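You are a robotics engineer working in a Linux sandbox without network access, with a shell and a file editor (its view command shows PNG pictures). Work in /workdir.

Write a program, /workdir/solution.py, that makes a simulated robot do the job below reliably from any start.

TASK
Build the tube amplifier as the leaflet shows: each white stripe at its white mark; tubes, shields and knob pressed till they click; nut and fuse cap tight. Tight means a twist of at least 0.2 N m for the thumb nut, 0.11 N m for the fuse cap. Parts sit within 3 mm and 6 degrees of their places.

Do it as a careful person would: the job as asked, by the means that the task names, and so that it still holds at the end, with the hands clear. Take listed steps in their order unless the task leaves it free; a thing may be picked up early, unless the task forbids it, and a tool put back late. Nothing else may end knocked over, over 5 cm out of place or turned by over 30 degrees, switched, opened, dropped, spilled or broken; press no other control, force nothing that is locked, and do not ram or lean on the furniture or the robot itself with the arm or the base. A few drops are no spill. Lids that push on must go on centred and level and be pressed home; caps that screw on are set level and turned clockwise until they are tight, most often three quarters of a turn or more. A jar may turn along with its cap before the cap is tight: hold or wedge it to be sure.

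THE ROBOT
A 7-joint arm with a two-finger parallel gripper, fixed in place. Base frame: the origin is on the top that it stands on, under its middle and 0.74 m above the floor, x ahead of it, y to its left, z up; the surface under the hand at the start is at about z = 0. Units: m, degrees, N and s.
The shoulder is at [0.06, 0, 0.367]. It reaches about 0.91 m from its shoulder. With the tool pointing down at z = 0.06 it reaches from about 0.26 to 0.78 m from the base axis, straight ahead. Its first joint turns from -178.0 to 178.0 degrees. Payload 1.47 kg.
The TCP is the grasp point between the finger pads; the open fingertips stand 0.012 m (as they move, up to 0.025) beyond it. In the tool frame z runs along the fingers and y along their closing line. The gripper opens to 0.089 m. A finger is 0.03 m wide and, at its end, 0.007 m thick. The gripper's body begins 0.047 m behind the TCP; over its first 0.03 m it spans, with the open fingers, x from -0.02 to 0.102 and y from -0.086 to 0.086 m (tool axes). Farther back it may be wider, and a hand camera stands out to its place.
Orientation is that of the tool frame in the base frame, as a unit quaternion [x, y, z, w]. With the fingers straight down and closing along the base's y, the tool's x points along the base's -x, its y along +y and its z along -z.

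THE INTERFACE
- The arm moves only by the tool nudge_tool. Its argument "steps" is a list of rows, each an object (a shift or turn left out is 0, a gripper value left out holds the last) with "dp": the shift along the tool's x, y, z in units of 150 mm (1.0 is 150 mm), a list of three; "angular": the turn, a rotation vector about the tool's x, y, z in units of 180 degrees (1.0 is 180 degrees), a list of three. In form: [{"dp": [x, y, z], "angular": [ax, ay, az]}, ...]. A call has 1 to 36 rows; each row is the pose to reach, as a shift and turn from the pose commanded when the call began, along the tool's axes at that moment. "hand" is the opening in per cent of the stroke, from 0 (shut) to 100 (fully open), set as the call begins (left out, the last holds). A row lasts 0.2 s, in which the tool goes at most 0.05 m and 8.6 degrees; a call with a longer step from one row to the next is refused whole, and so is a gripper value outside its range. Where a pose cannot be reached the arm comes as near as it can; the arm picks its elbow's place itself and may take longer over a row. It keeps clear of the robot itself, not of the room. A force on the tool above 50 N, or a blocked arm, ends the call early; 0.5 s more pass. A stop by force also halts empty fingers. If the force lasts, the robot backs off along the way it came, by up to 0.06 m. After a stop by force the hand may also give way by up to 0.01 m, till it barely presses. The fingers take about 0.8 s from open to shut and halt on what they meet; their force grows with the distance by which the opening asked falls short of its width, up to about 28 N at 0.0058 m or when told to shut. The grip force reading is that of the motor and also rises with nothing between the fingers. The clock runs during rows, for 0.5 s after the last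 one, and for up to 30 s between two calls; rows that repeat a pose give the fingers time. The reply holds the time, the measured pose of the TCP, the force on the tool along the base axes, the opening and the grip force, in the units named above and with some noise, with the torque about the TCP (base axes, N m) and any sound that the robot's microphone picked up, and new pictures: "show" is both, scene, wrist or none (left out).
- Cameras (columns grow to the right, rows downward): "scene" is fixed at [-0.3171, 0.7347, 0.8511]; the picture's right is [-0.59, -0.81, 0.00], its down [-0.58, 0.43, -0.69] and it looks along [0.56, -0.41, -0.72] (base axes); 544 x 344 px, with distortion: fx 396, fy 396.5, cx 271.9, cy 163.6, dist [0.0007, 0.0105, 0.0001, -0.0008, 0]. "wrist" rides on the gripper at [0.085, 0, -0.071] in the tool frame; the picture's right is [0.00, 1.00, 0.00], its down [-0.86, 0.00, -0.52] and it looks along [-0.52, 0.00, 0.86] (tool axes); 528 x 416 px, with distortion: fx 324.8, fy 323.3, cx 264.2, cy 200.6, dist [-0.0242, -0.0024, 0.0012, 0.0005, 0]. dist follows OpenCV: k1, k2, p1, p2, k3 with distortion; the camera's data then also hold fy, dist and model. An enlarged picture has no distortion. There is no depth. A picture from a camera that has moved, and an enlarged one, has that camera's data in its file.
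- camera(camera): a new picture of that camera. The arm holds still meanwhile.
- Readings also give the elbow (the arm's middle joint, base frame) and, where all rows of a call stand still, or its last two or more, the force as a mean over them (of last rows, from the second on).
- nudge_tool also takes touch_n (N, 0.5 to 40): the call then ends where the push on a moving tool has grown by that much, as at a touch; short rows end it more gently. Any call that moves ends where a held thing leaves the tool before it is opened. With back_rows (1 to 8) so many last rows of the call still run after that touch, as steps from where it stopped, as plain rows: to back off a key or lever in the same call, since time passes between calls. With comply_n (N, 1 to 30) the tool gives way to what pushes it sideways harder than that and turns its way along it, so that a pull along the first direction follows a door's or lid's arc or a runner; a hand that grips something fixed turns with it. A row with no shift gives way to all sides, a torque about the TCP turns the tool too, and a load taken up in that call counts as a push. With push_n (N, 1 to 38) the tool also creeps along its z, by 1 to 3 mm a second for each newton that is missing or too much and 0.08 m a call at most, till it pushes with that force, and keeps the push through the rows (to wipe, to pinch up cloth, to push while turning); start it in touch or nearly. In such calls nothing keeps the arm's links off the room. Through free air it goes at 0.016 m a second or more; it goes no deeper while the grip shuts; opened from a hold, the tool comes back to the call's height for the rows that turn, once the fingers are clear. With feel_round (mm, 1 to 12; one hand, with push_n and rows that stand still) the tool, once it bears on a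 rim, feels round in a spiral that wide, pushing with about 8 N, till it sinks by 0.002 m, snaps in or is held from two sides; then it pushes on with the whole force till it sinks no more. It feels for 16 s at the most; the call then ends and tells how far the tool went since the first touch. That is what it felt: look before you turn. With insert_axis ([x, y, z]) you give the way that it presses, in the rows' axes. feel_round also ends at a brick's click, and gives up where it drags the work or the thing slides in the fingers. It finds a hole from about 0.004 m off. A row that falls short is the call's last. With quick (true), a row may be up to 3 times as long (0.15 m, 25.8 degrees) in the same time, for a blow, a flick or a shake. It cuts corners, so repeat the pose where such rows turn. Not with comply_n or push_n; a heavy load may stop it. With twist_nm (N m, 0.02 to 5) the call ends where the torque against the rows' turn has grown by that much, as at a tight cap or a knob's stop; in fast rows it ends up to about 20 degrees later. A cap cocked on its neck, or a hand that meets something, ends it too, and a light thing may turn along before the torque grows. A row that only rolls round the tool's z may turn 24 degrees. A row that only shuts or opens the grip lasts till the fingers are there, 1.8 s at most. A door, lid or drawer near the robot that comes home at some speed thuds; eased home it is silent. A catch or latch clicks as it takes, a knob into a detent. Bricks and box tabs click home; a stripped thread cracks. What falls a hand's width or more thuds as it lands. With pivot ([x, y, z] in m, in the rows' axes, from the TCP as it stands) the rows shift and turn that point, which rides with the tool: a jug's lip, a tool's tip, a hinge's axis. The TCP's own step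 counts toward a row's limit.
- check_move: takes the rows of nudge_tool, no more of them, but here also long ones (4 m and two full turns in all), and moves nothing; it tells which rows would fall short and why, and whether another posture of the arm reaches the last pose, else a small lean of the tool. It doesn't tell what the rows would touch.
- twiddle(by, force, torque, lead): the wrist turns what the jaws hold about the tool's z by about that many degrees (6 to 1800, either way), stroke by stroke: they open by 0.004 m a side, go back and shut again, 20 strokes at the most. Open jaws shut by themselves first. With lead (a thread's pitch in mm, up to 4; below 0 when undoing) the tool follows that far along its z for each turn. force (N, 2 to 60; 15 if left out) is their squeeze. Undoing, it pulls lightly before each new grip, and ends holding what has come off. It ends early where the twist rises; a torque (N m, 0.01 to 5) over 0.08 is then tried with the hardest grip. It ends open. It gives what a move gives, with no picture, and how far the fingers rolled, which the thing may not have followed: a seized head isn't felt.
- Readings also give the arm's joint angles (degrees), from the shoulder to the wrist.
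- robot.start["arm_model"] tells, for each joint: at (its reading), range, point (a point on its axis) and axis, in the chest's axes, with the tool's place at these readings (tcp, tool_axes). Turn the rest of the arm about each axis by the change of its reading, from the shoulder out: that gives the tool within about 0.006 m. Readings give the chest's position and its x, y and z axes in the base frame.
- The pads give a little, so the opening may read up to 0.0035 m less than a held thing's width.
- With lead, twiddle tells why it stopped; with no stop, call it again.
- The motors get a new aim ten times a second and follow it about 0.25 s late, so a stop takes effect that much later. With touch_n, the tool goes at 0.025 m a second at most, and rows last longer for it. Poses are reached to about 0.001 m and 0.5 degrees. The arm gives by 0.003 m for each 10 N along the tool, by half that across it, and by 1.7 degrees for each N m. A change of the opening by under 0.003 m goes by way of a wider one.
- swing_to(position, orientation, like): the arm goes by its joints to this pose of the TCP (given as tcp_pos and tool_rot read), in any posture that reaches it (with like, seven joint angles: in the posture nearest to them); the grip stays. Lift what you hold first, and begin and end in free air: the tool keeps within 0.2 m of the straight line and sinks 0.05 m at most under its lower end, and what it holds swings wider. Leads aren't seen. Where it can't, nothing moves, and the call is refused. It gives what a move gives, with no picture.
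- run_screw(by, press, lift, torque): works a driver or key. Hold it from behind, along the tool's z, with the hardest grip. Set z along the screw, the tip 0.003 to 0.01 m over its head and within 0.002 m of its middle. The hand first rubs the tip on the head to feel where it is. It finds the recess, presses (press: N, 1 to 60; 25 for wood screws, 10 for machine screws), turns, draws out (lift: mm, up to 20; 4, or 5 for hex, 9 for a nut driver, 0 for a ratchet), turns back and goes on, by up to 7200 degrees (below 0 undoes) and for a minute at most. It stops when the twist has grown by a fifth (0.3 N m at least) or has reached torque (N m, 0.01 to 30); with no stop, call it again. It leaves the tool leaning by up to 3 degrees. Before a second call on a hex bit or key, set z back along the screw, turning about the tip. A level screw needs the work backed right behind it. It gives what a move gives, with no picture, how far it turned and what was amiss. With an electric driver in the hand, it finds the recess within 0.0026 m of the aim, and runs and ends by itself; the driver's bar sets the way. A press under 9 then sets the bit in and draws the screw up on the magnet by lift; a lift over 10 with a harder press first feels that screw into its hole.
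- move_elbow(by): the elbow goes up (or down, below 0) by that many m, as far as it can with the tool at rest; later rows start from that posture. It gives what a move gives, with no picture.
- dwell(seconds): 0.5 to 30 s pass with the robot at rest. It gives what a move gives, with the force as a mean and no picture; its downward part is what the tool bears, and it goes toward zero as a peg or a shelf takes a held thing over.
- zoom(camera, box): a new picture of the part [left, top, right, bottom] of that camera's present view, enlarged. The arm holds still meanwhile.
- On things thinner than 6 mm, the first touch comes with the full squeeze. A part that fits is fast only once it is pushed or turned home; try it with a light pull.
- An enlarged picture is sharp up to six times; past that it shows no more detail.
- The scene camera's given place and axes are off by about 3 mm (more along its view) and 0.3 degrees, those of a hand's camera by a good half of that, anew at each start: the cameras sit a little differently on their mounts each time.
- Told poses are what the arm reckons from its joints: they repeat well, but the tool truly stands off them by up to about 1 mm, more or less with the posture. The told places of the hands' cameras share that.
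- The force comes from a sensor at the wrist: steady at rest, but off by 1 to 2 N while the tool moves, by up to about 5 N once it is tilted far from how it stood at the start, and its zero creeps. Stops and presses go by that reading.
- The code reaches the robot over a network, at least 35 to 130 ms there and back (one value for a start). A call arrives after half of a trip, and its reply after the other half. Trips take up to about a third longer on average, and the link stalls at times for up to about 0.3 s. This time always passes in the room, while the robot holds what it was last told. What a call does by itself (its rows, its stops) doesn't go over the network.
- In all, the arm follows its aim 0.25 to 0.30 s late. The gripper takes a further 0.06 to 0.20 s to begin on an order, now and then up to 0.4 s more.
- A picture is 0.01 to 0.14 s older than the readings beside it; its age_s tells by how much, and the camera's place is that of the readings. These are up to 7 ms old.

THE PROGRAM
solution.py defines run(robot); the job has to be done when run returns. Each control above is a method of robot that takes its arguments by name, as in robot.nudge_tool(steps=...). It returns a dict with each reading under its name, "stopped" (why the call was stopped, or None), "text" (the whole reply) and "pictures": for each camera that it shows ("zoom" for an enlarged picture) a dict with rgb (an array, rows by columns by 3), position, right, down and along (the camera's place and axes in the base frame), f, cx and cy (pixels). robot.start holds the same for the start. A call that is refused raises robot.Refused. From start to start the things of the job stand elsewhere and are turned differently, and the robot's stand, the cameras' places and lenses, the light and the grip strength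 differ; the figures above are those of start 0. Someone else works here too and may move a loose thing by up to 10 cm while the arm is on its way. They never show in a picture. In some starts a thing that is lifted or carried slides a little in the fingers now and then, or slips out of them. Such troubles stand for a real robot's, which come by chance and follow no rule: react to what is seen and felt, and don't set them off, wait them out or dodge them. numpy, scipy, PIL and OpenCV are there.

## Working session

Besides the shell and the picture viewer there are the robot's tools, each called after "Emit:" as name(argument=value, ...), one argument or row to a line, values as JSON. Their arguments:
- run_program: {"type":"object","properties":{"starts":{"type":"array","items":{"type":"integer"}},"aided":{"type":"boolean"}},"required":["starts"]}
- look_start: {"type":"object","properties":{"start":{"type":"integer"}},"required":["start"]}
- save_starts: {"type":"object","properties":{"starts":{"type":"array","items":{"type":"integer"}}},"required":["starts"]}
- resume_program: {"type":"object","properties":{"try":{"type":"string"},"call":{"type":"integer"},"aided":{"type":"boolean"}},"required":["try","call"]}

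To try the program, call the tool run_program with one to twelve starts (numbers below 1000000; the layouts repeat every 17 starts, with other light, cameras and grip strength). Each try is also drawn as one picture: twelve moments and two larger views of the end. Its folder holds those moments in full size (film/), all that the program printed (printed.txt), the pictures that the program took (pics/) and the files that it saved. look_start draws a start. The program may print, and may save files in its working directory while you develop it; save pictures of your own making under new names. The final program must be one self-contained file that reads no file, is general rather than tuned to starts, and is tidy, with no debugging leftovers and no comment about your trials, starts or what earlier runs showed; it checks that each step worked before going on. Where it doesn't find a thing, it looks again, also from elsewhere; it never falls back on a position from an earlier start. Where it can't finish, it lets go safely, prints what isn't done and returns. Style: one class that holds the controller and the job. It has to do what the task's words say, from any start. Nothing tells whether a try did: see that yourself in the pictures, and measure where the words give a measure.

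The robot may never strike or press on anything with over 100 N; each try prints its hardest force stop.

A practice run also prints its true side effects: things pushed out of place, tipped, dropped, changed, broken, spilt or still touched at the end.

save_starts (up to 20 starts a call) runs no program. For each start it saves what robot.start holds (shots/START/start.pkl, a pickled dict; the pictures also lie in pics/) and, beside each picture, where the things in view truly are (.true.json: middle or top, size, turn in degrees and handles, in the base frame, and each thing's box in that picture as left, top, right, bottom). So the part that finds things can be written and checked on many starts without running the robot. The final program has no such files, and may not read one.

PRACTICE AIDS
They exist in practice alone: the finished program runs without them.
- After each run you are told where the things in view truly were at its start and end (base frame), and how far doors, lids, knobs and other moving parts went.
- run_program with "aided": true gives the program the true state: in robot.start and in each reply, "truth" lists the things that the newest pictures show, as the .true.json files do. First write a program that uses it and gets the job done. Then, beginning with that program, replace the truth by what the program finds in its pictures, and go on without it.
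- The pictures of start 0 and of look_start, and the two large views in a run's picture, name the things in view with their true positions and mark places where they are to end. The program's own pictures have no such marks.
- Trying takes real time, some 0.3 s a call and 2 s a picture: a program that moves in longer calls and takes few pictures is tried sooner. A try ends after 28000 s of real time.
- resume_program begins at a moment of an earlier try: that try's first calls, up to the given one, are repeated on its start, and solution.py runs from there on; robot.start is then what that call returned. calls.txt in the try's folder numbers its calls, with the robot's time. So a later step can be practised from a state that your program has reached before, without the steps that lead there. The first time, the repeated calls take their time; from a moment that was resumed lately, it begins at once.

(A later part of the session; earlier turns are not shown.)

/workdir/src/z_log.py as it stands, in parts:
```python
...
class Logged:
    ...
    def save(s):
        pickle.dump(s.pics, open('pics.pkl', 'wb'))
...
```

```bash
cd /workdir && sed -n 1,260p runs/043_start277/calls.txt | cut -c1-170 | sed -n 120,260p
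```

```text
120 196.8 s nudge_tool
121 200.7 s swing_to
122 201.9 s nudge_tool
123 202.1 s zoom
124 207.5 s check_move
125 207.7 s check_move
126 209.4 s nudge_tool
127 211.3 s swing_to
128 212.2 s nudge_tool
129 212.3 s zoom
130 212.6 s check_move
131 213.6 s nudge_tool
132 216.2 s nudge_tool
133 217.8 s nudge_tool
134 219.6 s nudge_tool
135 220.6 s nudge_tool
136 221.7 s nudge_tool
137 225.4 s swing_to
138 225.5 s zoom
139 225.8 s camera
140 226.2 s check_move
141 227.3 s nudge_tool
142 228.3 s nudge_tool
143 229.9 s nudge_tool
144 253.0 s nudge_tool
145 254.6 s nudge_tool
146 256.1 s nudge_tool
147 257.6 s nudge_tool
148 257.7 s camera
149 258.0 s zoom
150 259.1 s nudge_tool
151 261.0 s swing_to
152 262.5 s nudge_tool
153 262.6 s zoom
154 264.2 s nudge_tool
155 266.7 s swing_to
156 268.0 s nudge_tool
157 268.2 s zoom
158 269.0 s check_move
159 269.1 s check_move
160 270.6 s nudge_tool
161 272.2 s swing_to
162 273.5 s nudge_tool
163 273.6 s zoom
164 273.9 s check_move
165 275.2 s nudge_tool
166 277.2 s nudge_tool
167 278.5 s nudge_tool
168 280.2 s nudge_tool
169 281.2 s nudge_tool
170 282.8 s nudge_tool
171 284.0 s swing_to
172 285.0 s nudge_tool
173 286.8 s nudge_tool
174 290.6 s swing_to
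175 290.8 s camera
176 291.0 s zoom
177 292.1 s nudge_tool
178 295.5 s swing_to
179 295.7 s camera
180 295.9 s zoom
181 297.0 s nudge_tool
182 300.1 s swing_to
183 301.2 s nudge_tool
184 301.3 s zoom
185 301.4 s camera
186 302.4 s nudge_tool
187 305.3 s swing_to
188 305.4 s zoom
189 305.6 s camera
190 306.5 s nudge_tool
191 309.4 s swing_to
192 309.5 s zoom
193 309.6 s camera
194 310.9 s nudge_tool
195 313.0 s swing_to
196 313.2 s camera
197 315.0 s nudge_tool
198 315.1 s camera
199 317.4 s nudge_tool
200 317.5 s camera
201 318.6 s nudge_tool
202 320.9 s swing_to
203 321.7 s nudge_tool
204 321.9 s camera
205 322.9 s nudge_tool
206 326.3 s swing_to
207 327.3 s nudge_tool
208 327.5 s camera
209 328.5 s nudge_tool
210 328.6 s camera
211 334.4 s nudge_tool
212 336.8 s swing_to
213 338.8 s nudge_tool
214 338.9 s zoom
215 340.7 s nudge_tool
216 340.9 s zoom
217 341.9 s nudge_tool
218 342.0 s zoom
219 344.2 s check_move
220 344.3 s check_move
221 345.9 s nudge_tool
222 347.5 s swing_to
223 348.8 s nudge_tool
224 348.9 s zoom
225 349.2 s check_move
226 350.5 s nudge_tool
227 352.3 s nudge_tool
228 353.6 s nudge_tool
229 355.4 s nudge_tool
230 356.4 s nudge_tool
231 358.0 s nudge_tool
232 360.7 s swing_to
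233 361.8 s nudge_tool
234 361.9 s zoom
235 362.2 s camera
236 362.7 s check_move
237 363.7 s nudge_tool
238 365.5 s nudge_tool
239 367.6 s nudge_tool
240 367.8 s check_move
241 367.9 s check_move
242 373.2 s nudge_tool
243 374.0 s nudge_tool
244 374.9 s nudge_tool
245 376.8 s nudge_tool
246 380.2 s nudge_tool
247 381.5 s nudge_tool
248 388.6 s nudge_tool
249 389.8 s nudge_tool
250 393.3 s nudge_tool
251 394.6 s nudge_tool
252 401.7 s nudge_tool
253 402.8 s nudge_tool
254 406.2 s nudge_tool
255 407.5 s nudge_tool
256 414.5 s nudge_tool
257 415.8 s nudge_tool
258 419.4 s nudge_tool
259 420.7 s nudge_tool
260 427.8 s nudge_tool
```

```bash
cd /workdir && sed -n 420,700p src/c_builder.py
```

```text
            if 'fuse' in self.missing() and self.doubts(fuse) < 2:
                (self.loose if self.measure(fuse) else self.mistaken).append(fuse)

    def measure(self, part):
        """Find the part's frame from several sides. Returns whether it is there.

        A standing part whose stripe shows from no side is noted as hidden.
        """
        views, side, part.hidden = [], None, False
        for attempt in range(5):
            tube = 'tube' in part.kind and is_upright(part.frame)
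            low = tube and attempt < 3 or part.fallen and part.kind == 'cover'
            slants = (35, 45) if low else (22, 32)
            if self.look_at(middle(part), .22 if tube else .19, slants, side):
                views.append(self.close_up(part))
            side = heading(self.tool[:3, 0]) + (120 if part.fallen else 130)
            if len(views) < (1 if attempt == 4 else 3 if part.fallen else 2):
                continue
            fit = find_pose(part, views) if part.fallen else settle(part, views)
            if likeness(fit) < .75 and len(views) > 1:
                fit = find_lean(fit, views)
            if likeness(fit) < .5:
                return False
            toppled = not part.fallen and dot(fit.frame[:3, 2], part.frame[:3, 2]) < .7
            part.frame, part.hidden = fit.frame, False
            if toppled:
                part.fallen = True
                continue
            if not (hasattr(PARTS[part.kind], 'mark') and is_upright(part.frame)):
                return True
            yaw, contrast = find_stripe(part, views)
            if contrast > (.45 if attempt < 3 else .3):
                part.frame = part.frame @ turn('z', yaw)
                return True
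            part.hidden = True
        return part.hidden

    def doubt(self, part):
        """The part is not where it seemed to be."""
        self.forget(part)
        self.mistaken.append(part)

    def doubts(self, thing):
        """How often such a thing seemed to be at this place and was not."""
        return sum(other.kind == thing.kind and apart(other.frame, thing.frame) < .008
                   for other in self.mistaken)

    def inspect(self, part):
        """Measure the part from close by. Where it is not there, search and return False."""
        if self.measure(part):
            return True
        self.doubt(part)
        self.search(middle(part))
        return False

    def locate(self, kind):
        """A loose part of this kind, measured from close by. None where no search finds one."""
        def priority(part):
            deck = chassis_solids(self.chassis)[0]
            return distance(middle(part)[None] * [1, 1, 0], deck)[0] < .02, is_upright(part.frame)

        searches = 2
        for _ in range(8):
            parts = [thing for thing in self.loose if thing.kind == kind]
            if parts and self.inspect(part := max(parts, key=priority)):
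                return part
            if not parts and searches:
                searches -= 1
                self.search(self.tool[:3, 3])
        return None

    def check_place(self, part):
        """From over the part: note where it is. Returns False where it is seen to have moved."""
        view = self.close_up(part)
        if sees(view, apply(part.frame, hull(PARTS[part.kind]))).mean() < .35:
            return True
        fit, sight = settle(part, [view]), unit(view.frame[:3, 3] - middle(part))
        if sight[2] < .35:
            # From low down, it hardly shows how far away the part is.
            level = unit(sight * [1, 1, 0])
            fit.frame = moved(fit.frame, dot((part.frame - fit.frame)[:3, 3], level) * level)
        if fit.scores[0] < .15 or apart(fit.frame, part.frame) > .005:
            return False
        part.frame = fit.frame
        return True

    def check_grip(self):
        """Note how the held part sits between the pads."""
        part = changed(self.held, frame=self.tool @ self.grip)
        view = self.picture(middle(part), .8 * PARTS[part.kind].height + .04)
        self.grip = find_grip(part.kind, self.tool, self.grip, view)

    def seat_error(self, part):
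        """How far the mounted part is turned from its mark. None where it is not seen in place."""
        front, error = heading(-self.chassis[:3, 1]), None
        sides = front + np.array([0, 0, 25, -25, 180] if 'tube' in part.kind else [70, -70, 180, 0])
        for attempt, side in enumerate(sides):
            if self.look_at(middle(part), .2, (16, 22) if attempt % 2 else (25, 35, 45),
                            side if attempt or 'tube' in part.kind else None):
                self.check_chassis([self.picture()])
                seated, yaw = judge_seat(part, self.close_up(part))
                if seated and yaw is not None:
                    return yaw
                error = 0 if seated else error
        return error

    # ------------------------------------------------------------ planning grasps

    def is_banned(self, tool):
        return any(length(moved(tool, (other - tool)[2, 3] * UP)[:3] - other[:3]).max() < .25
                   and length((tool - other)[:2, 3]) < .02 for other in self.out_of_reach)

    def taking_costs(self, part, solids):
        spec = PARTS[part.kind]
        yaws, grasps, costs = grasp_options(spec, part.frame, part.floor)
        return yaws, grasps, station_risk(part.frame @ grasps, spec, solids, costs=costs)

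    def plans(self, part, targets, mounting, sequels):
        """Ways to take the part to one of the target frames, the best first.

        `sequels` tells what it costs to go on from each of the targets.
        """
        spec, solids = PARTS[part.kind], self.surroundings(part)
        yaws, grasps, taking = self.taking_costs(part, solids)
        first = taking.argmin(0)
        grasps = turn('z', yaws[:, None] - yaws[first]) @ grasps[first, np.arange(len(first))]
        if abs(part.frame[2, 2]) < .7 or not mounting and is_upright(targets[0]):
            taking = np.where(yaws[:, None] == yaws[first], taking, np.inf)
        tools, hand = targets[0] @ grasps, hand_spheres(spec.width + PLAY)
        useful = (tools[..., 2, 2] < .02) & (np.abs(tools[..., 2, 1]) < .3)
        useful &= (apply(tools, hand[:, :3])[..., 2] - hand[:, 3]).min(-1) > .002
        order = np.argsort(np.where(useful.any(0), taking.min(0), np.inf))
        styles = order[np.unique(grasps[0, order, 2, :3].round(2) + 2, True, axis=0)[1]]
        grasps, taking, useful = grasps[:, styles], taking[:, styles], useful[:, styles]
        repeat = spec.repeat if mounting else 0
        rise = spec.mouth - spec.home + .06 if mounting else HOVER
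        useful &= np.isfinite(taking if repeat == 360 else taking.min(0))
        barred = np.where(useful, 0, np.inf)
        placing = np.array([station_risk(target @ grasps, spec, solids, rise, barred) + sequel
                            for target, sequel in zip(targets, sequels)])
        if mounting and hasattr(spec, 'tight'):
            placing += stroke_cost(tools[:, styles], placing[0])
        turns = yaws - yaws[:, None]
        fits = turns % (repeat or 10) == 0
        if part.hidden:
            fits &= np.abs(wrap(turns - heading(part.frame[:3, 0]))) > 100
        costs = np.where(fits[..., None], taking[:, None] + placing[:, None], np.inf)
        while np.isfinite(costs.min()):
            which, first, second, style = np.unravel_index(costs.argmin(), costs.shape)
            take = part.frame @ grasps[first, style]
            if not mounting and is_wound_up(take, take @ shift(z=-HOVER)):
                costs[:, first, :, style] = np.inf
                continue
            yield Record(grasp=grasps[first, style], rise=rise, cost=costs.min(), mounting=mounting,
                         turn=turn('z', yaws[second] - yaws[first]), target=targets[which])
            alike = [np.abs(wrap(yaws - yaws[index])) < 25 for index in (first, second)]
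            costs[which, alike[0][:, None] & alike[1], style] = np.inf

    def choose(self, part, targets, limit=np.inf, mounting=False, sequels=itertools.repeat(0)):
        """The best plan that the arm can follow from where it is, or None."""
        spec = PARTS[part.kind]
        for plan in itertools.islice(self.plans(part, targets, mounting, sequels), 25):
            if plan.cost > limit:
                break
            take, place = part.frame @ plan.grasp, plan.target @ plan.turn @ plan.grasp
            over = take @ shift(z=-HOVER), moved(place, plan.rise * UP)
            if (not self.is_banned(take) and not self.is_banned(place)
                    and (mounting or not is_wound_up(place, over[1]))
                    and self.route(self.tool, over[0], hand_spheres(span(spec) + PLAY))
                    and self.route(moved(take, HOVER * UP), over[1],
                                   laden_spheres(spec, inverse(plan.grasp)), part)
                    and self.has_posture(take) and self.has_posture(place)):
                return plan
        return None

    def free_spots(self, part, count):
        """Other roomy places on the table, where the hand can also lean to either side."""
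        ticks, solids = np.arange(-.4, .41, .04), self.surroundings(part)
        spots = apply(self.table, [[x, .8 * y, 0] for x in ticks for y in ticks])
        room = np.min([distance(spots + height * UP, solid) for solid in solids
                       if solid.margin > .002 for height in (.003, .08)], 0)
        tools = (shift(*(spots + .04 * UP).T) @ turn('z', heading(spots - SHOULDER) + 90))[:, None]
        tools = tools @ turn('z', [0, 0, 180, 180]) @ turn('y', [140, 220] * 2)
        leaning = risk(tools, hand_spheres(LOOKING), solids).reshape(-1, 2, 2).min(1).clip(max=20)
        radius = length((spots - SHOULDER)[:, :2])
        worth = np.minimum(room, .11) - np.maximum(np.abs(radius - .42) - .1, 0) / 2
        worth = np.where(worth > .045, worth - .004 * leaning.sum(1) + 1, worth)
        worth[length((spots - middle(part))[:, :2]) < .05] = -1
        chosen = []
        while len(chosen) < count and (worth.max() > .5 or not chosen):
            chosen.append(spots[worth.argmax()])
            worth[length(spots - chosen[-1]) < .09] = -1
        return chosen

    # ------------------------------------------------------------ taking and putting down

    def take(self, part, plan):
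        """Pick the part up. Returns False, with an empty hand, where it has moved meanwhile."""
        spec = PARTS[part.kind]
        width = span(spec, plan.grasp)
        self.travel(part.frame @ plan.grasp @ shift(z=-HOVER), width + PLAY)
        if not self.check_place(part):
            return False
        take = part.frame @ plan.grasp
        overlap = spec.height - spec.tips if is_upright(part.frame) else max(width, spec.height / 2)
        if not self.grasp(take, width, overlap, part.kind == 'fuse' and not is_upright(part.frame)):
            self.doubt(part)
            raise RuntimeError('the fingers did not close on it')
        self.held, self.plan, self.begun = part, plan, None
        self.grip = inverse(self.tool) @ part.frame
        self.grip[1, 3] -= apply(self.grip, [inverse(self.grip)[:3, 3] * UP])[0, 1]
        self.lift(part)
        return True

    def lift(self, part):
        """Raise the held part: a little up, aside where something is overhead, and on up."""
        paths, costs, up = [], [], way_out(self.tool)
        for first, aside, angle in itertools.product((.02, .003), (0, .015, .025, .035),
                                                     range(0, 360, 30)):
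            step = aside * turn('z', angle)[:3, 0]
            paths.append([first * up, *(step + np.linspace(first, HOVER, 6)[:, None] * up)])
            costs.append(600 * aside + 10 * (first < .02))
        paths = moved(self.tool, np.array(paths))
        solids = [solid for solid in self.surroundings(part)
                  if distance((self.tool @ self.grip)[None, :3, 3] + .003 * UP, solid)[0] > 0]
        path = paths[np.argmin(risk(paths, self.spheres(), solids, 12).clip(max=50).sum(1) + costs)]
        self.follow([self.tool, *path[:3]], .008)
        self.move(path[-1])

    def grasp(self, tool, width, overlap, flat=False):
        """Come down round a thing and shut the fingers. Returns whether they hold it.

        A flat thing is taken with the fingertips just over what it lies on.
        """
        over = self.tool
        self.require_reach(tool)
        self.move(moved(tool, (overlap + .015) * unit((over - tool)[:3, 3])))
        if self.move(tool, .005, touch_n=5) and apart(self.tool, tool) > .003:
            raise RuntimeError('the fingers met something')
        if flat:
            self.move(moved(self.tool, -.004 * UP), .001, touch_n=3)
            self.move(moved(self.tool, .0006 * UP))
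        self.fingers(0)
        if max(width - .0055, .002) < self.reply['opening'] < width + .003:
            return True
        self.fingers(width + PLAY)
        self.move(over, .02)
        return False

    def let_go(self):
        """Open the fingers and draw them up and away."""
        self.fingers(self.reply['opening'] + PLAY)
        self.move(moved(self.tool, .07 * way_out(self.tool)), .02)

    def standing_places(self, part):
        """Where the part can be stood: a tall tube topples unless it stands in the holder."""
        if part.kind != 'tall tube':
            return [shift(*spot) for spot in self.free_spots(part, 5)]
        others = [solid_of(thing) for thing in self.neighbours(part)]
        return [shift(*hole) for hole in self.holes(part.kind)
                if all(distance(hole[None] + .02 * UP, solid)[0] > .02 for solid in others)]

    def lying_places(self, part):
        """Where the part can be laid, and what it then costs to stand it up."""
        spec, solids = PARTS[part.kind], self.surroundings(part)
        rest = resting_frames(part.kind, 'lying')[0]
        rest = moved(rest, middle(changed(part, frame=rest)) * [-1, -1, 0])
        frames = [shift(*spot) @ turn('z', heading(spot - SHOULDER) + angle) @ rest
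                  for spot in self.free_spots(part, 4) for angle in (-110, -70, 70, 110, 180)]
        sequels = []
        for frame in frames:
            _, grasps, costs = grasp_options(spec, frame)
            costs[(grasps[..., 2, 2] > -.5) | (np.abs((frame @ grasps)[..., 2, 1]) > .1)] = np.inf
            costs[costs > costs.min() + 1] = np.inf
            sequels.append(station_risk(frame @ grasps, spec, solids, costs=costs).min())
        frames = moved(np.array(frames), (.007 if part.fallen else 0) * UP)
        # An overturned part gains by being laid in any way at all.
        most = 6 if is_overturned(part.frame) else np.inf
        return frames, np.minimum(np.array(sequels) - min(*sequels, 9), most)

    def put_down(self, target, floor):
```

```bash
cd /workdir && sed -n 700,1130p src/c_builder.py
```

```text
    def put_down(self, target, floor):
        """Set the held part down at this frame, on a flat place or in a hole of its rack."""
        part = self.held
        rack = next((RACKS[thing.kind] for thing in self.loose if thing.kind in RACKS
                     and distance(target[None, :3, 3] + .002 * UP, solid_of(thing))[0] < 0), None)
        self.travel(moved(target, HOVER * UP) @ inverse(self.grip))
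        self.check_grip()
        if rack:
            self.find_hole(target, rack.height - rack.floor)
        else:
            rest = target @ inverse(self.grip)
            self.require_reach(rest)
            self.move(moved(rest, .016 * UP))
            self.move(moved(rest, .005 * UP))
            self.move(moved(self.tool, -.017 * UP), .0015, touch_n=2.5)
        part.frame = moved(self.tool @ self.grip, -self.height_over(target) * UP)
        part.floor, part.laid = floor, True
        self.let_go()

    def put_back(self):
        """Set the held part down as it was taken: on its old place, or else on a free spot."""
        part = self.held
        under = np.r_[middle(part)[:2], part.floor]
        for spot in [under, *self.free_spots(part, 3)]:
            try:
                return self.put_down(moved(part.frame, spot - under), spot[2])
            except RuntimeError:
                if not self.held:
                    raise
                self.rise()
        raise RuntimeError('it cannot be put down')

    def set_aside(self, part, limit=np.inf):
        """Stand the part on a free spot, or else put it there in a handier way or as it is."""
        stood = self.standing_places(part)
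        plan = stood and self.choose(part, stood, limit)
        if not plan and not is_upright(part.frame):
            laid, sequels = self.lying_places(part)
            plan = self.choose(part, laid, limit, sequels=sequels)
        if not plan and is_overturned(part.frame):
            rest = resting_frames(part.kind, 'overturned')[0]
            plan = self.choose(part, moved(rest, self.free_spots(part, 3)), limit)
        if plan and self.take(part, plan):
            self.put_down(plan.target @ plan.turn, plan.target[2, 3] * is_upright(plan.target))
        return bool(plan)

    def make_room(self, part):
        """Set aside the neighbour that is most in the way. Returns whether there was one."""
        def cost_without(thing):
            return self.taking_costs(part, self.surroundings(part, thing))[2].min()

        near = [thing for thing in self.neighbours(part)
                if length(middle(thing) - middle(part)) < .13]
        worst = min(near, key=cost_without, default=None)
        if worst is None or not cost_without(worst) + 3 < cost_without(None):
            return False
        return not self.inspect(worst) or self.set_aside(worst)

    def draw_clear(self, part):
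        """Press on the part with shut fingers and draw it away from what it rests against.

        Returns whether that could be done.
        """
        spec, solids, stroke = PARTS[part.kind], self.surroundings(part), .028
        under = np.r_[middle(part)[:2], part.floor - .003]
        ways, outline = turn('z', np.arange(0, 360, 15.)), apply(part.frame, hull(spec))
        steps = np.array([0, .25, 1])[:, None, None] * stroke * ways[:, :3, 0]
        room, support = np.full((3, len(ways)), .04), False
        for solid in solids:
            if distance(under[None], solid)[0] < 0:
                support |= distance(under + 1.5 * steps[2], solid) < 0
            else:
                room = np.minimum(room, distance(outline + steps[:, :, None], solid).min(-1))
        gain = np.where(support & (room[1] > room[0] - .001), room[2] - room[0], 0)
        rolls = abs(part.frame[2, 2]) < .7 and not hasattr(spec, 'depth')
        yaws, aheads = map(np.ravel, np.meshgrid(*(((0, 180), (-.005, 0)) if rolls else
                                                   ((0, 90, 180, 270), (0, .005, .01)))))
        top = shift(*under[:2], outline[:, 2].max() + fingertip(0))
        tools = top @ ways[:, None] @ shift(aheads) @ turn('z', yaws) @ turn('x', 180)
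        stations = np.array([tools, moved(tools, steps[2][:, None]), moved(tools, .04 * UP)])
        costs = risk(stations, hand_spheres(0), solids).max(0)
        costs += 300 * aheads + np.where(gain > .008, -600 * gain, np.inf)[:, None]
        best = np.unravel_index(costs.argmin(), costs.shape)
        if not np.isfinite(costs[best]):
            return False
        self.travel(moved(tools[best], HOVER * UP), 0)
        self.require_reach(tools[best])
        self.move(moved(tools[best], .008 * UP))
        self.move(moved(tools[best], -.008 * UP), .002, touch_n=3)
        self.move(moved(self.tool, steps[2, best[0]]), .003, push_n=5)
        self.move(moved(self.tool, HOVER * UP), .02)
        part.frame, part.fallen = moved(part.frame, steps[2, best[0]] / 2), True
        return True

    # ------------------------------------------------------------ mounting

    def height_over(self, target):
        """How far the held part's foot is above the target."""
        return (self.tool @ self.grip)[2, 3] - target[2, 3]

    def approach(self, target, mouth):
        """Bring the held part down close over the opening, which lies `mouth` above the target."""
        home = target @ inverse(self.grip)
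        self.require_reach(home)
        self.move(moved(home, (mouth + .016) * UP))
        self.move(moved(home, (mouth + .007) * UP), touch_n=6)

    def lower(self, target, mouth):
        """Lower the held part, upright from `mouth` on, until it is at the target or touches."""
        home, self.clicked = target @ inverse(self.grip), False
        self.follow([self.tool, moved(home, (mouth + .002) * UP), moved(home, -.002 * UP)],
                    .002 if mouth < .03 else .004, touch_n=4)

    def find_hole(self, target, mouth):
        """Stand the held part in a hole of a rack. That is light, so it is only tapped."""
        self.approach(target, mouth)
        for attempt in range(16):
            place = moved(target, .0008 * attempt ** .5 * turn('z', 137.5 * attempt)[:3, 0])
            if attempt:
                self.move(moved(place, (mouth + .004) * UP) @ inverse(self.grip))
            self.lower(place, mouth)
            if self.height_over(target) < .005:
                return
        raise RuntimeError('it does not go into the rack')

    def press_home(self, target, mouth):
        """Lower the held part, feeling for the opening, until it clicks or else is deep enough."""
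        spec = PARTS[self.held.kind]
        self.lower(target, mouth)
        for push in (8, 12, 16, None):
            if self.height_over(target) < spec.slack if hasattr(spec, 'slack') else self.clicked:
                return
            if push:
                self.read(self.robot.nudge_tool(steps=[{}] * 3, push_n=push, feel_round=3,
                                                insert_axis=(-UP @ self.tool[:3, :3]).tolist()))
        raise RuntimeError('it does not go in')

    def take_seated(self, part, tool):
        """Take hold of a part that sits on its mount."""
        spec = PARTS[part.kind]
        width = span(spec, self.plan.grasp)
        self.loose.append(part)
        self.travel(moved(tool, self.plan.rise * UP), width + PLAY)
        if not self.grasp(tool, width, spec.height - spec.tips):
            self.doubt(part)
            raise RuntimeError('the fingers did not close on it')
        self.held, self.grip = part, inverse(self.tool) @ part.frame

    def unplug(self, part, error):
        """Take a seated part that is turned by `error`, draw it up a little and turn it back."""
        spec, target = PARTS[part.kind], part.frame
        tools = target @ turn('z', error * np.array([[.5, -.5], [1, 0], [0, -1]])) @ self.plan.grasp
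        costs = station_risk(tools, spec, self.surroundings(), self.plan.rise).max(1)
        if abs(error) > 30 or not np.isfinite(costs.min()):
            raise RuntimeError('its stripe is off the mark')
        self.take_seated(changed(part, frame=target @ turn('z', error)), tools[costs.argmin(), 0])
        self.move(moved(self.tool, .0065 * UP), .002)
        if self.clicked:
            raise RuntimeError('it does not come loose')
        self.move(moved(target, .0065 * UP) @ inverse(self.grip), angle=4)

    def free_turn(self, part, axis, depth, sense):
        """How far the hand can go round the axis from where it is, down to `depth` lower."""
        yaws = sense * np.arange(0, 361, 5.)
        tools = axis @ turn('z', yaws) @ inverse(axis) @ self.tool
        costs = risk(np.array([tools, moved(tools, -depth * UP)]),
                     hand_spheres(PARTS[part.kind].width + .008), self.surroundings(part)).max(0)
        last = np.argmax(np.r_[costs[1:] > max(5, costs[0] + 1), True])
        while last > 2 and not self.can_follow(moved(tools[:last + 1], -depth * UP)):
            last -= 2
        return yaws[last]

    def roll(self, pivot, degrees, **options):
        """Turn the hand about the upright line through a point that rides with the tool."""
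        angles = np.linspace(0, degrees, int(abs(degrees) / 8.4) + 2)[1:]
        steps = [{'angular': (UP @ self.tool[:3, :3] * angle / 180).tolist()} for angle in angles]
        self.read(self.robot.nudge_tool(steps=steps, pivot=pivot.tolist(), **options))
        return self.reply['stopped']

    def resists_a_pull(self):
        before = self.tool[2, 3]
        self.move(moved(self.tool, .002 * UP))
        stayed = self.tool[2, 3] < before + .0008
        self.move(moved(self.tool, -.001 * UP))
        return stayed

    def twist(self, pivot):
        """The clockwise torque of the hand about the upright line through the pivot."""
        lever = apply(self.tool, [pivot])[0] - self.tool[:3, 3]
        return self.reply['moment'][2] - np.cross(lever, self.reply['contact_force'])[2]

    def tighten(self, pivot, torque):
        """Turn on in small steps, toward well over this torque. Returns the greatest one felt."""
        felt = 0
        for step in range(12):
            self.roll(pivot, -1.5)
            felt = max(felt, self.twist(pivot))
            if felt > 1.1 * torque + .02 or step > 1 and felt < .5 * torque:
                break
        return felt

    def screw(self, target):
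        """Turn the held nut or cap clockwise, stroke by stroke, until it is tight."""
        part, spec = self.held, PARTS[self.held.kind]
        axis, depth = shift(*(self.tool @ self.grip)[:2, 3]), max(self.height_over(target), .001)
        hand = inverse(axis) @ self.tool
        pivot = apply(inverse(hand), [hand[2, 3] * UP])[0]
        ahead, behind = (self.free_turn(part, axis, depth, sense) for sense in (-1, 1))
        start, turned, share = 0., 0., np.linspace(0, 1, 60)
        while turned < 360 * ((spec.mouth - spec.home) / spec.pitch + 2):
            stroke = min(start - ahead, 290)
            stopped = self.roll(pivot, -stroke, comply_n=2, twist_nm=1.2 * spec.tight + .03)
            now = heading((self.tool @ inverse(hand))[:3, 0])
            stroke = (start - now + 10) % 360 - 10
            if stopped or self.twist(pivot) > .6 * spec.tight:
                torque = self.tighten(pivot, spec.tight)
                # Weak fingers slide at little more than the torque that is asked for.
                if torque >= (.9 if stopped else 1) * spec.tight:
                    print(f'{part.kind} tightened to {torque:.2f} N m')
                    return
            if not turned and not self.resists_a_pull():
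                raise RuntimeError('it does not catch the thread')
            turned += stroke
            centre = apply(self.tool, [pivot])[0]
            axis = moved(axis, .3 * (centre - axis[:3, 3]) * [1, 1, 0])
            self.forget(part)
            self.fingers(spec.width + .008)
            angles = start - stroke + share * (behind - start + stroke)
            lower = shift(z=-min(turned / 360 * spec.pitch, depth))
            self.follow([self.tool, *(axis @ lower @ turn('z', angles[1:]) @ hand)],
                        angle=20, quick=True)
            start = behind
            self.fingers(0)
            if abs(self.reply['opening'] - spec.width) > .004:
                break
        self.let_go()
        raise RuntimeError('it does not get tight')

    def fetch(self, kind, mount):
        """Get a part into the hand, in a grip with which it can be mounted.

        Returns False where there is no such part to be found.
        """
        part = None
        for limit in (15, 15, 15, 22, 22, 22, 40, 40, np.inf, np.inf, np.inf):
            part = part or self.locate(kind)
            if not part:
                return False
            if is_upright(part.frame) and not part.hidden:
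                target = mount_frame(self.chassis, PARTS[kind], mount)
                plan = self.choose(part, [target], limit, mounting=True)
                if plan and self.take(part, plan):
                    return True
                shifted = plan or self.make_room(part) or self.set_aside(part, limit)
            else:
                shifted = self.set_aside(part, limit) or self.make_room(part)
            if shifted or limit > 15 and part.fallen and self.draw_clear(part):
                part = None
            elif kind == 'fuse' and not is_upright(part.frame):
                part.frame = end_for_end(part.frame, kind)
        if part and part.fallen:
            self.doubt(part)
        raise RuntimeError('there is no way to take it')

    def bring(self, mount):
        """Carry the held part close over its mount. Returns the frame in which it has to end."""
        spec, plan = PARTS[self.held.kind], self.plan
        target = mount_frame(self.chassis, spec, mount) @ plan.turn
        if apart(self.tool @ self.grip, target) > .018:
            self.travel(moved(target, plan.rise * UP) @ inverse(self.grip))
            self.check_grip()
            if self.check_chassis([self.picture()]) > .006:
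                raise RuntimeError('the chassis has moved')
            target = mount_frame(self.chassis, spec, mount) @ plan.turn
            self.approach(target, spec.mouth - spec.home)
        return target

    def mount(self, mount):
        """Press or screw the held part home on its mount, and see that it sits right."""
        spec = PARTS[self.held.kind]
        self.begun = changed(self.held, floor=spec.home, fallen=False, mount=mount)
        target = self.bring(mount)
        self.press_home(target, min(spec.mouth - spec.home, self.height_over(target) - .002))
        if hasattr(spec, 'tight'):
            self.screw(target)
        for allowed in (3.5, 3.5, 4.5, 5.5):
            self.forget(self.held)
            self.let_go()
            self.fitted.append(changed(self.begun, frame=target))
            error = self.seat_error(self.fitted[-1])
            holds = self.clicked or hasattr(spec, 'slack')
            if holds and error is not None and abs(error) < allowed:
                self.begun = None
                return
            part = self.fitted.pop()
            if error is None or allowed > 5:
                break
            target = part.frame
            self.unplug(part, error)
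            self.press_home(target, .003)
        raise RuntimeError('it is not seen to sit in its place')

    def take_up_again(self):
        """Take hold of a lost part where it is seen to sit on its mount. Returns whether it is."""
        part, views = self.begun, []
        self.forget(part)
        if not part or part.kind not in self.missing():
            return False
        target = mount_frame(self.chassis, PARTS[part.kind], part.mount) @ self.plan.turn
        part.frame = moved(target, .006 * UP)
        self.fitted.append(part)
        for _ in range(2):
            if self.look_at(middle(part), .2, (25, 35, 45), heading(self.tool[:3, 0]) + 130):
                self.check_chassis([self.picture()])
                views.append(self.close_up(part))
        self.fitted.pop()
        part.frame, score = find_seat(part, views, .006)
        if score - .1 * self.doubts(part) < SEATED[part.kind]:
            return False
        self.take_seated(part, part.frame @ self.plan.grasp)
        return True

    # ------------------------------------------------------------ the job

    def draw_chassis_out(self):
        """Where the stand leaves the hand no room, draw the chassis a little away from it."""
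        def swung(angle):
            return self.chassis @ shift(-.125) @ turn('z', angle) @ shift(.125)

        def in_the_way(angle):
            before, after = (chassis_solids(frame)[0] for frame in (self.chassis, swung(angle)))
            gaps = [[distance(middle(thing)[None], body)[0] for body in (before, after)]
                    for thing in self.loose]
            return [thing for thing, (first, last) in zip(self.loose, gaps)
                    if last < min(first - .003, .045 if thing.kind != 'holder' else .07)]

        angles = np.arange(0, 12, 2.2)
        costs = [mounting_cost(swung(angle)) + .5 * angle + 5 * (angle > 0)
                 + 3 * len(in_the_way(angle)) for angle in angles]
        angle = angles[np.argmin(costs)]
        if angle == 0:
            return
        for thing in in_the_way(angle):
            if thing.kind in PARTS and self.inspect(thing):
                self.set_aside(thing)
        frames = np.array([swung(share * angle) for share in (0, .5, 1)]) @ shift(*STUD)
        _, grasps, costs = grasp_options(TRANSFORMER, frames[0])
        solids = [solid for solid in self.surroundings() if not hasattr(solid, 'transformer')]
        costs = sum(station_risk(frame @ grasps, TRANSFORMER, solids, HOVER, costs)
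                    for frame in frames)
        if not np.isfinite(costs.min()):
            return
        tools = frames @ grasps[np.unravel_index(costs.argmin(), costs.shape)]
        width = span(TRANSFORMER, inverse(tools[0]) @ frames[0])
        self.travel(moved(tools[0], HOVER * UP), width + PLAY)
        if not self.grasp(tools[0], width, .04):
            raise RuntimeError('the fingers did not close on the transformer')
        self.follow([tools[0], *moved(tools, .003 * UP)], .003)
        self.move(moved(self.tool, (tools[-1] - self.tool)[2, 3] * UP))
        self.let_go()
        self.chassis = swung(angle)
        self.check_chassis(self.chassis_views())

    def recover(self, keep):
        """After trouble: rise, put back what is held unless it is to be kept, and look round."""
        centre = self.tool[:3, 3]
        self.rise()
        if self.held and not (keep and self.plan.mounting):
            self.put_back()
        if self.surveyed and not self.held and not self.take_up_again():
            self.check_chassis(self.chassis_views()[1::2])
            self.search(centre)

    def persist(self, name, step, *arguments):
        """Run a step, and run it again after each trouble. Returns whether it is done."""
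        for attempt in range(8):
            try:
                if attempt:
                    self.recover(keep=attempt % 2 == 1)
                return step(*arguments)
            except self.troubles as trouble:
                print(f'{name}: {trouble}')
        return False

    def prepare(self):
        """Learn where everything is and make room for the hand."""
        if not self.surveyed:
            self.survey()
            self.surveyed = True
        if self.missing():
            self.search(self.chassis[:3, 3])
        self.draw_chassis_out()

    def fit(self, kind, mount):
        """Do one step of the leaflet. Returns whether it is done."""
        if not (self.held or self.fetch(kind, mount) or self.take_up_again()):
            return False
        self.mount(mount)
        return True

    def withdraw(self):
        """Put down what is still held, and park the hand high over the work."""
        with contextlib.suppress(*self.troubles):
            if self.held:
                self.rise()
                self.put_back()
        with contextlib.suppress(*self.troubles):
            if self.held:
                self.move(moved(self.tool, -self.tool[2, 3] * UP), .004, touch_n=3)
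                self.let_go()
        with contextlib.suppress(*self.troubles):
            self.rise(.3)
            if self.surveyed:
                self.look_at(self.chassis[:3, 3] + .06 * UP, .42)

    def build(self):
        steps = [(kind, mount) for kind, spec in PARTS.items() for mount in spec.mounts]
        self.persist('survey', self.prepare)
        while self.surveyed and steps and self.persist(steps[0][0], self.fit, *steps[0]):
            steps.pop(0)
        self.withdraw()
        print('Not done: ' + ', '.join(kind for kind, _ in steps) if steps else 'All done.')


def run(robot):
    AmplifierBuilder(robot).build()
```

```bash
cd /workdir && sed -n 260,400p runs/043_start277/calls.txt | awk '{printf "%s:%s:%s  ",$1,$2,$4}'; echo; ls runs/043_start277/pics | grep png | sed -n 70,110p | tr '\n' ' '
```

```text
260:427.8:nudge_tool  261:428.9:nudge_tool  262:432.4:nudge_tool  263:433.4:nudge_tool  264:440.4:nudge_tool  265:442.9:nudge_tool  266:446.3:nudge_tool  267:447.5:nudge_tool  268:454.6:nudge_tool  269:456.1:nudge_tool  270:459.6:nudge_tool  271:460.9:nudge_tool  272:467.9:nudge_tool  273:469.4:nudge_tool  274:472.6:nudge_tool  275:473.9:nudge_tool  276:478.7:nudge_tool  277:479.6:nudge_tool  278:480.6:nudge_tool  279:482.1:nudge_tool  280:483.4:nudge_tool  281:485.0:swing_to  282:485.9:nudge_tool  283:486.1:camera  284:486.3:zoom  285:487.5:nudge_tool  286:489.2:swing_to  287:490.7:nudge_tool  288:490.8:zoom  289:492.4:nudge_tool  290:494.1:swing_to  291:495.3:nudge_tool  292:495.5:zoom  293:496.4:check_move  294:496.5:check_move  295:498.0:nudge_tool  296:499.9:swing_to  297:501.2:nudge_tool  298:501.4:zoom  299:501.7:check_move  300:502.9:nudge_tool  301:504.8:nudge_tool  302:506.0:nudge_tool  303:507.9:nudge_tool  304:509.0:nudge_tool  305:510.7:nudge_tool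  306:512.8:swing_to  307:514.0:nudge_tool  308:514.1:zoom  309:514.4:camera  310:514.7:check_move  311:515.7:nudge_tool  312:516.7:nudge_tool  313:518.1:nudge_tool  314:530.9:nudge_tool  315:536.3:nudge_tool  316:537.3:nudge_tool  317:538.8:nudge_tool  318:540.1:nudge_tool  319:540.3:camera  320:540.5:zoom  321:542.0:nudge_tool  322:544.9:swing_to  323:546.1:nudge_tool  324:546.3:camera  325:546.5:zoom  326:548.3:nudge_tool  327:551.2:swing_to  328:552.3:nudge_tool  329:552.5:camera  330:552.9:zoom  331:553.9:nudge_tool  332:557.7:swing_to  333:557.8:camera  334:558.1:zoom  335:559.1:nudge_tool  336:565.6:swing_to  337:566.7:nudge_tool  338:566.8:zoom  339:568.2:nudge_tool  340:571.9:swing_to  341:573.0:nudge_tool  342:573.1:zoom  343:573.8:check_move  344:574.0:check_move  345:575.2:nudge_tool  346:575.4:zoom  347:575.6:check_move  348:576.9:nudge_tool  349:579.0:nudge_tool  350:580.2:nudge_tool  351:582.0:nudge_tool  352:583.0:nudge_tool  353:583.9:nudge_tool  354:585.8:swing_to  355:585.9:zoom  356:586.2:camera  357:586.4:check_move  358:587.5:nudge_tool  359:588.6:nudge_tool  360:591.0:nudge_tool  361:591.1:check_move  362:591.3:check_move  363:594.9:nudge_tool  364:595.7:nudge_tool  365:596.6:nudge_tool  366:598.0:nudge_tool  367:600.7:nudge_tool  368:602.0:nudge_tool  369:607.5:nudge_tool  370:608.7:nudge_tool  371:611.4:nudge_tool  372:612.6:nudge_tool  373:618.1:nudge_tool  374:619.4:nudge_tool  375:622.0:nudge_tool  376:623.2:nudge_tool  377:628.8:nudge_tool  378:630.4:nudge_tool  379:633.1:nudge_tool  380:634.5:nudge_tool  381:640.0:nudge_tool  382:641.5:nudge_tool  383:644.2:nudge_tool  384:645.4:nudge_tool  385:651.1:nudge_tool  386:652.0:nudge_tool  387:653.2:nudge_tool  388:654.7:nudge_tool  389:657.0:nudge_tool  390:657.1:camera  391:657.4:zoom  392:660.0:nudge_tool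  393:660.1:zoom  394:661.5:nudge_tool  395:664.5:swing_to  396:665.6:nudge_tool  397:665.7:zoom  398:666.6:check_move  399:666.8:check_move  400:668.2:nudge_tool  
267_zoom.png 268_wrist.png 321_wrist.png 322_zoom.png 326_zoom.png 331_zoom.png 337_zoom.png 347_zoom.png 348_wrist.png 359_wrist.png 360_zoom.png 364_wrist.png 365_zoom.png 369_wrist.png 370_zoom.png 373_wrist.png 374_zoom.png 379_zoom.png 383_zoom.png 387_zoom.png 396_zoom.png 397_wrist.png 434_wrist.png 435_zoom.png 437_zoom.png 441_zoom.png 446_zoom.png 456_zoom.png 457_wrist.png 467_wrist.png 468_zoom.png 472_zoom.png 475_zoom.png 480_zoom.png 490_zoom.png 500_zoom.png 503_zoom.png 508_zoom.png 517_zoom.png 518_wrist.png 529_wrist.png 
```

```bash
cd /workdir && python - <<'E'
from PIL import Image, ImageDraw
n=['326_zoom','331_zoom','337_zoom','347_zoom','348_wrist','359_wrist','360_zoom','364_wrist','365_zoom','370_zoom','374_zoom','387_zoom']
W=Image.new('RGB',(4*450,3*380))
for i,k in enumerate(n):
    im=Image.open(f'runs/043_start277/pics/{k}.png').convert('RGB'); im.thumbnail((450,380)); 
    d=ImageDraw.Draw(im); d.text((4,4),k,fill=(255,255,0))
    W.paste(im,(i%4*450,i//4*380))
W.save('dev/m277.png')
E
grep -n "def judge_seat" -A45 src/b_vision.py; grep -n "def find_seat" -A30 src/b_vision.py; grep -n "SEATED" -B1 -A4 src/a_geometry.py src/b_vision.py | head -40; grep -n "'fuse'" -A6 src/a_geometry.py | head -60; sed -n 8,70p src/c_builder.py
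```

```text
522:def judge_seat(part, view):
523-    """Whether the view shows the part within 3 mm of its frame, and how far it is turned from it.
524-
525-    The turn is None where the part has a stripe that the view does not show.
526-    """
527-    frame, score = find_seat(part, [view], .003)
528-    yaw, contrast = 0, 1
529-    if hasattr(PARTS[part.kind], 'mark'):
530-        yaw, contrast = find_stripe(changed(part, frame=frame), [view])
531-    return score > SEATED[part.kind], yaw if contrast > .3 else None
532-
533-
534-def best_fit(form, frames, views, grain):
535-    """The best of many frames for a large thing that stands on the table, and its edge score."""
536-    frames = frames.reshape(-1, 4, 4)
537-    edges, colours = match(form, frames, views, grain)
538-    frames, scores = refine(form, frames[np.argsort(-edges - .1 * colours)[:12]], views,
539-                            [grain, grain, 0, 0, 0, 1.5], (grain, grain / 2, .002))
540-    return frames[scores[0].argmax()], scores[0].max()
541-
542-
543-def find_chassis(views):
544-    """Search all round the robot for sockets, and fit the chassis to them."""
545-    ticks, views = np.arange(-.6, .6, .005), [mask_solids(view, STAND) for view in views]
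546-    places = np.array([(x, y, 0) for x in ticks for y in ticks if .1 < np.hypot(x, y) < .6])
547-    sockets = np.array([thing.frame for thing in detect('socket', 'standing', places, views, 24)])
548-    mounts = np.array(PARTS['tall tube'].mounts + PARTS['short tube'].mounts)
549-    poses = turn('z', np.arange(0, 360, 3.))[:, None] @ shift(*-mounts.T)
550-    return best_fit(SHAPES['chassis'], sockets[:, None, None] @ poses, views, .004)
551-
552-
553-def follow_chassis(chassis, form, views):
554-    """Where the chassis stands now, close to where it stood or else farther off, and the score."""
555-    (frame,), ((score,), _) = refine(form, chassis[None], views, [.002, .002, 0, 0, 0, 1],
556-                                     (.002, .001, .0005))
557-    if score > .35:
558-        return frame, score
559-    ticks = np.arange(-.1, .101, .007)
560-    places = shift(*np.meshgrid(ticks, ticks))[..., None, :, :]
561-    return best_fit(form, chassis @ places @ turn('z', np.arange(-24, 25, 3)), views, .004)
562-
563-
564-def find_leaflet(views, table):
565-    ticks = np.arange(-.2, .2, .01)
566-    places = shift(*np.meshgrid(ticks, .25 + ticks / 2))[..., None, :, :]
567-    frames = table @ places @ turn('z', np.arange(-12, 13, 2))
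513:def find_seat(part, views, play):
514-    """Where the views show a mounted part, up to `play` over or under its frame, and the score."""
515-    ticks = np.linspace(-.0015, .0015, 7)
516-    offsets = np.array(list(itertools.product(ticks, ticks, np.arange(-play, play + 1e-4, .001))))
517-    frames = moved(part.frame, offsets)
518-    edges, _ = match(FUSE_END if part.kind == 'fuse' else SHAPES[part.kind], frames, views, .0006)
519-    return frames[np.argmax(edges - .045 / play * length(offsets))], edges.max()
520-
521-
522-def judge_seat(part, view):
523-    """Whether the view shows the part within 3 mm of its frame, and how far it is turned from it.
524-
525-    The turn is None where the part has a stripe that the view does not show.
526-    """
527-    frame, score = find_seat(part, [view], .003)
528-    yaw, contrast = 0, 1
529-    if hasattr(PARTS[part.kind], 'mark'):
530-        yaw, contrast = find_stripe(changed(part, frame=frame), [view])
531-    return score > SEATED[part.kind], yaw if contrast > .3 else None
532-
533-
534-def best_fit(form, frames, views, grain):
535-    """The best of many frames for a large thing that stands on the table, and its edge score."""
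536-    frames = frames.reshape(-1, 4, 4)
537-    edges, colours = match(form, frames, views, grain)
538-    frames, scores = refine(form, frames[np.argsort(-edges - .1 * colours)[:12]], views,
539-                            [grain, grain, 0, 0, 0, 1.5], (grain, grain / 2, .002))
540-    return frames[scores[0].argmax()], scores[0].max()
541-
542-
543-def find_chassis(views):
src/b_vision.py-261-# The least edge score of a part that sits in its place, and the score of a thing in plain sight.
src/b_vision.py:262:SEATED = {'cover': .36, 'thumb nut': .4, 'fuse': .22, 'fuse cap': .28, 'knob': .34,
src/b_vision.py-263-          'tall tube': .22, 'short tube': .2, 'shield': .36}
src/b_vision.py-264-PLAIN = {'holder': .85, 'block': .85, 'cover': 1., 'thumb nut': 1., 'fuse': .4, 'fuse cap': 1.,
src/b_vision.py-265-         'knob': .85, 'tall tube': .55, 'short tube': .55, 'shield': .95}
src/b_vision.py-266-
--
src/b_vision.py-530-        yaw, contrast = find_stripe(changed(part, frame=frame), [view])
src/b_vision.py:531:    return score > SEATED[part.kind], yaw if contrast > .3 else None
src/b_vision.py-532-
src/b_vision.py-533-
src/b_vision.py-534-def best_fit(form, frames, views, grain):
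src/b_vision.py-535-    """The best of many frames for a large thing that stands on the table, and its edge score."""
34:    'fuse': Record(width=.006, height=.032, tips=.020, repeat=0, slack=.0025,
35-                   mounts=[(.0468, -.0465)], mouth=.068, home=.052),
36-    'fuse cap': Record(width=.026, height=.025, tips=.009, repeat=0, tight=.11, pitch=.002,
37-                       slack=.0078, mounts=[(.0468, -.0465)], mouth=.0696, home=.0625),
38-    'knob': Record(width=.031, height=.018, tips=.004, repeat=360, mark=90,
39-                   mounts=[(.1053, -.0465)], mouth=.064, home=.053),
40-    'tall tube': Record(width=.035, height=.101, tips=.056, repeat=360, mark=-90,
--
51:    'block': Record(width=.044, depth=.044, height=.014, kinds=('fuse',), holes=[(0, 0)], floor=0),
52-}
53-THINGS = {**RACKS, **PARTS}
54-TRANSFORMER = Record(width=.047, depth=.061, height=.104, tips=.08)
55-
56-
57-# ---------------------------------------------------------------- frames
--
194:                                        ('fuse', .017, .0686)) for mount in PARTS[kind].mounts]
195-
196-
197-def mount_frame(chassis, spec, mount):
198-    return chassis @ shift(*mount, spec.home) @ turn('z', getattr(spec, 'mark', 0))
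199-
200-
--
438:            if kind not in ('fuse', 'short tube'):
439-                solids.append(solid_for(spec, target))
440-    return total
441-
442-
443-POLE = cylinder(shift(-.095, .17), .075, .1, 2, margin=.03)
444-STAND = [POLE, prism(shift(.0025, .0485), .283, .361, .063, .104, margin=.015),
    def __init__(self, robot):
        self.robot, self.troubles = robot, (RuntimeError, robot.Refused)
        self.chassis = self.table = self.leaflet = None
        self.loose, self.fitted, self.mistaken, self.out_of_reach = [], [], [], []
        self.held = self.plan = self.grip = self.begun = None
        self.surveyed, self.clicked, self.tidy = False, False, True
        self.read(robot.start)
        picture = robot.start['pictures']['wrist']
        self.camera, self.wood = inverse(self.tool) @ told_frame(picture), WOOD
        self.lens = make_view(picture, self.camera, WOOD)

    # ------------------------------------------------------------ the arm

    def read(self, reply):
        self.reply = reply
        self.tool = shift(*reply['tcp_pos'])
        self.tool[:3, :3] = Rotation.from_quat(reply['tool_rot']).as_matrix()
        for sound in re.findall('snap|pop', ' '.join(re.findall('heard: .*', reply['text']))):
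            self.clicked = sound == 'snap'
        if self.held and reply['opening'] < .3 * PARTS[self.held.kind].width:
            self.forget(self.held)
            self.held, self.tidy = None, False
            raise RuntimeError('it slipped out of the fingers')

    @staticmethod
    def rows(origin, frames):
        return [{'dp': (step[:3, 3] / .15).tolist(),
                 'angular': (rotation_vector(step) / np.pi).tolist()}
                for step in inverse(origin) @ frames]

    @staticmethod
    def pace(path, stride, angle):
        """Frames along the path that lie at most a stride and an angle apart."""
        steps = inverse(path[:-1]) @ path[1:]
        effort = np.maximum(length(steps[:, :3, 3]) / stride,
                            np.degrees(length(rotation_vector(steps))) / angle) + 1e-9
        total = np.r_[0, np.cumsum(effort)]
        places = np.interp(np.linspace(0, total[-1], int(total[-1]) + 2)[1:], total,
                           np.arange(len(path)))
        index = np.minimum(places.astype(int), len(steps) - 1)
        share = (places - index)[:, None]
        return (path[index] @ shift(*(share * steps[index, :3, 3]).T)
                @ spin(share * rotation_vector(steps[index])))

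    def follow(self, path, stride=.04, angle=8, **options):
        """Move along a path that begins at the tool. Returns why it stopped, or None."""
        frames, origin = self.pace(np.asarray(path), stride, angle), path[0]
        for batch in np.array_split(frames, (len(frames) + 35) // 36):
            self.read(self.robot.nudge_tool(steps=self.rows(origin, batch), **options))
            origin = batch[-1]
            if self.reply['stopped']:
                return self.reply['stopped']
        return None

    def move(self, goal, stride=.03, **options):
        return self.follow([self.tool, goal], stride, **options)

    def fingers(self, opening):
        if opening > 0:
            self.held = None
        self.read(self.robot.nudge_tool(steps=[{}], hand=percent(opening)))

    def rise(self, height=.22):
```

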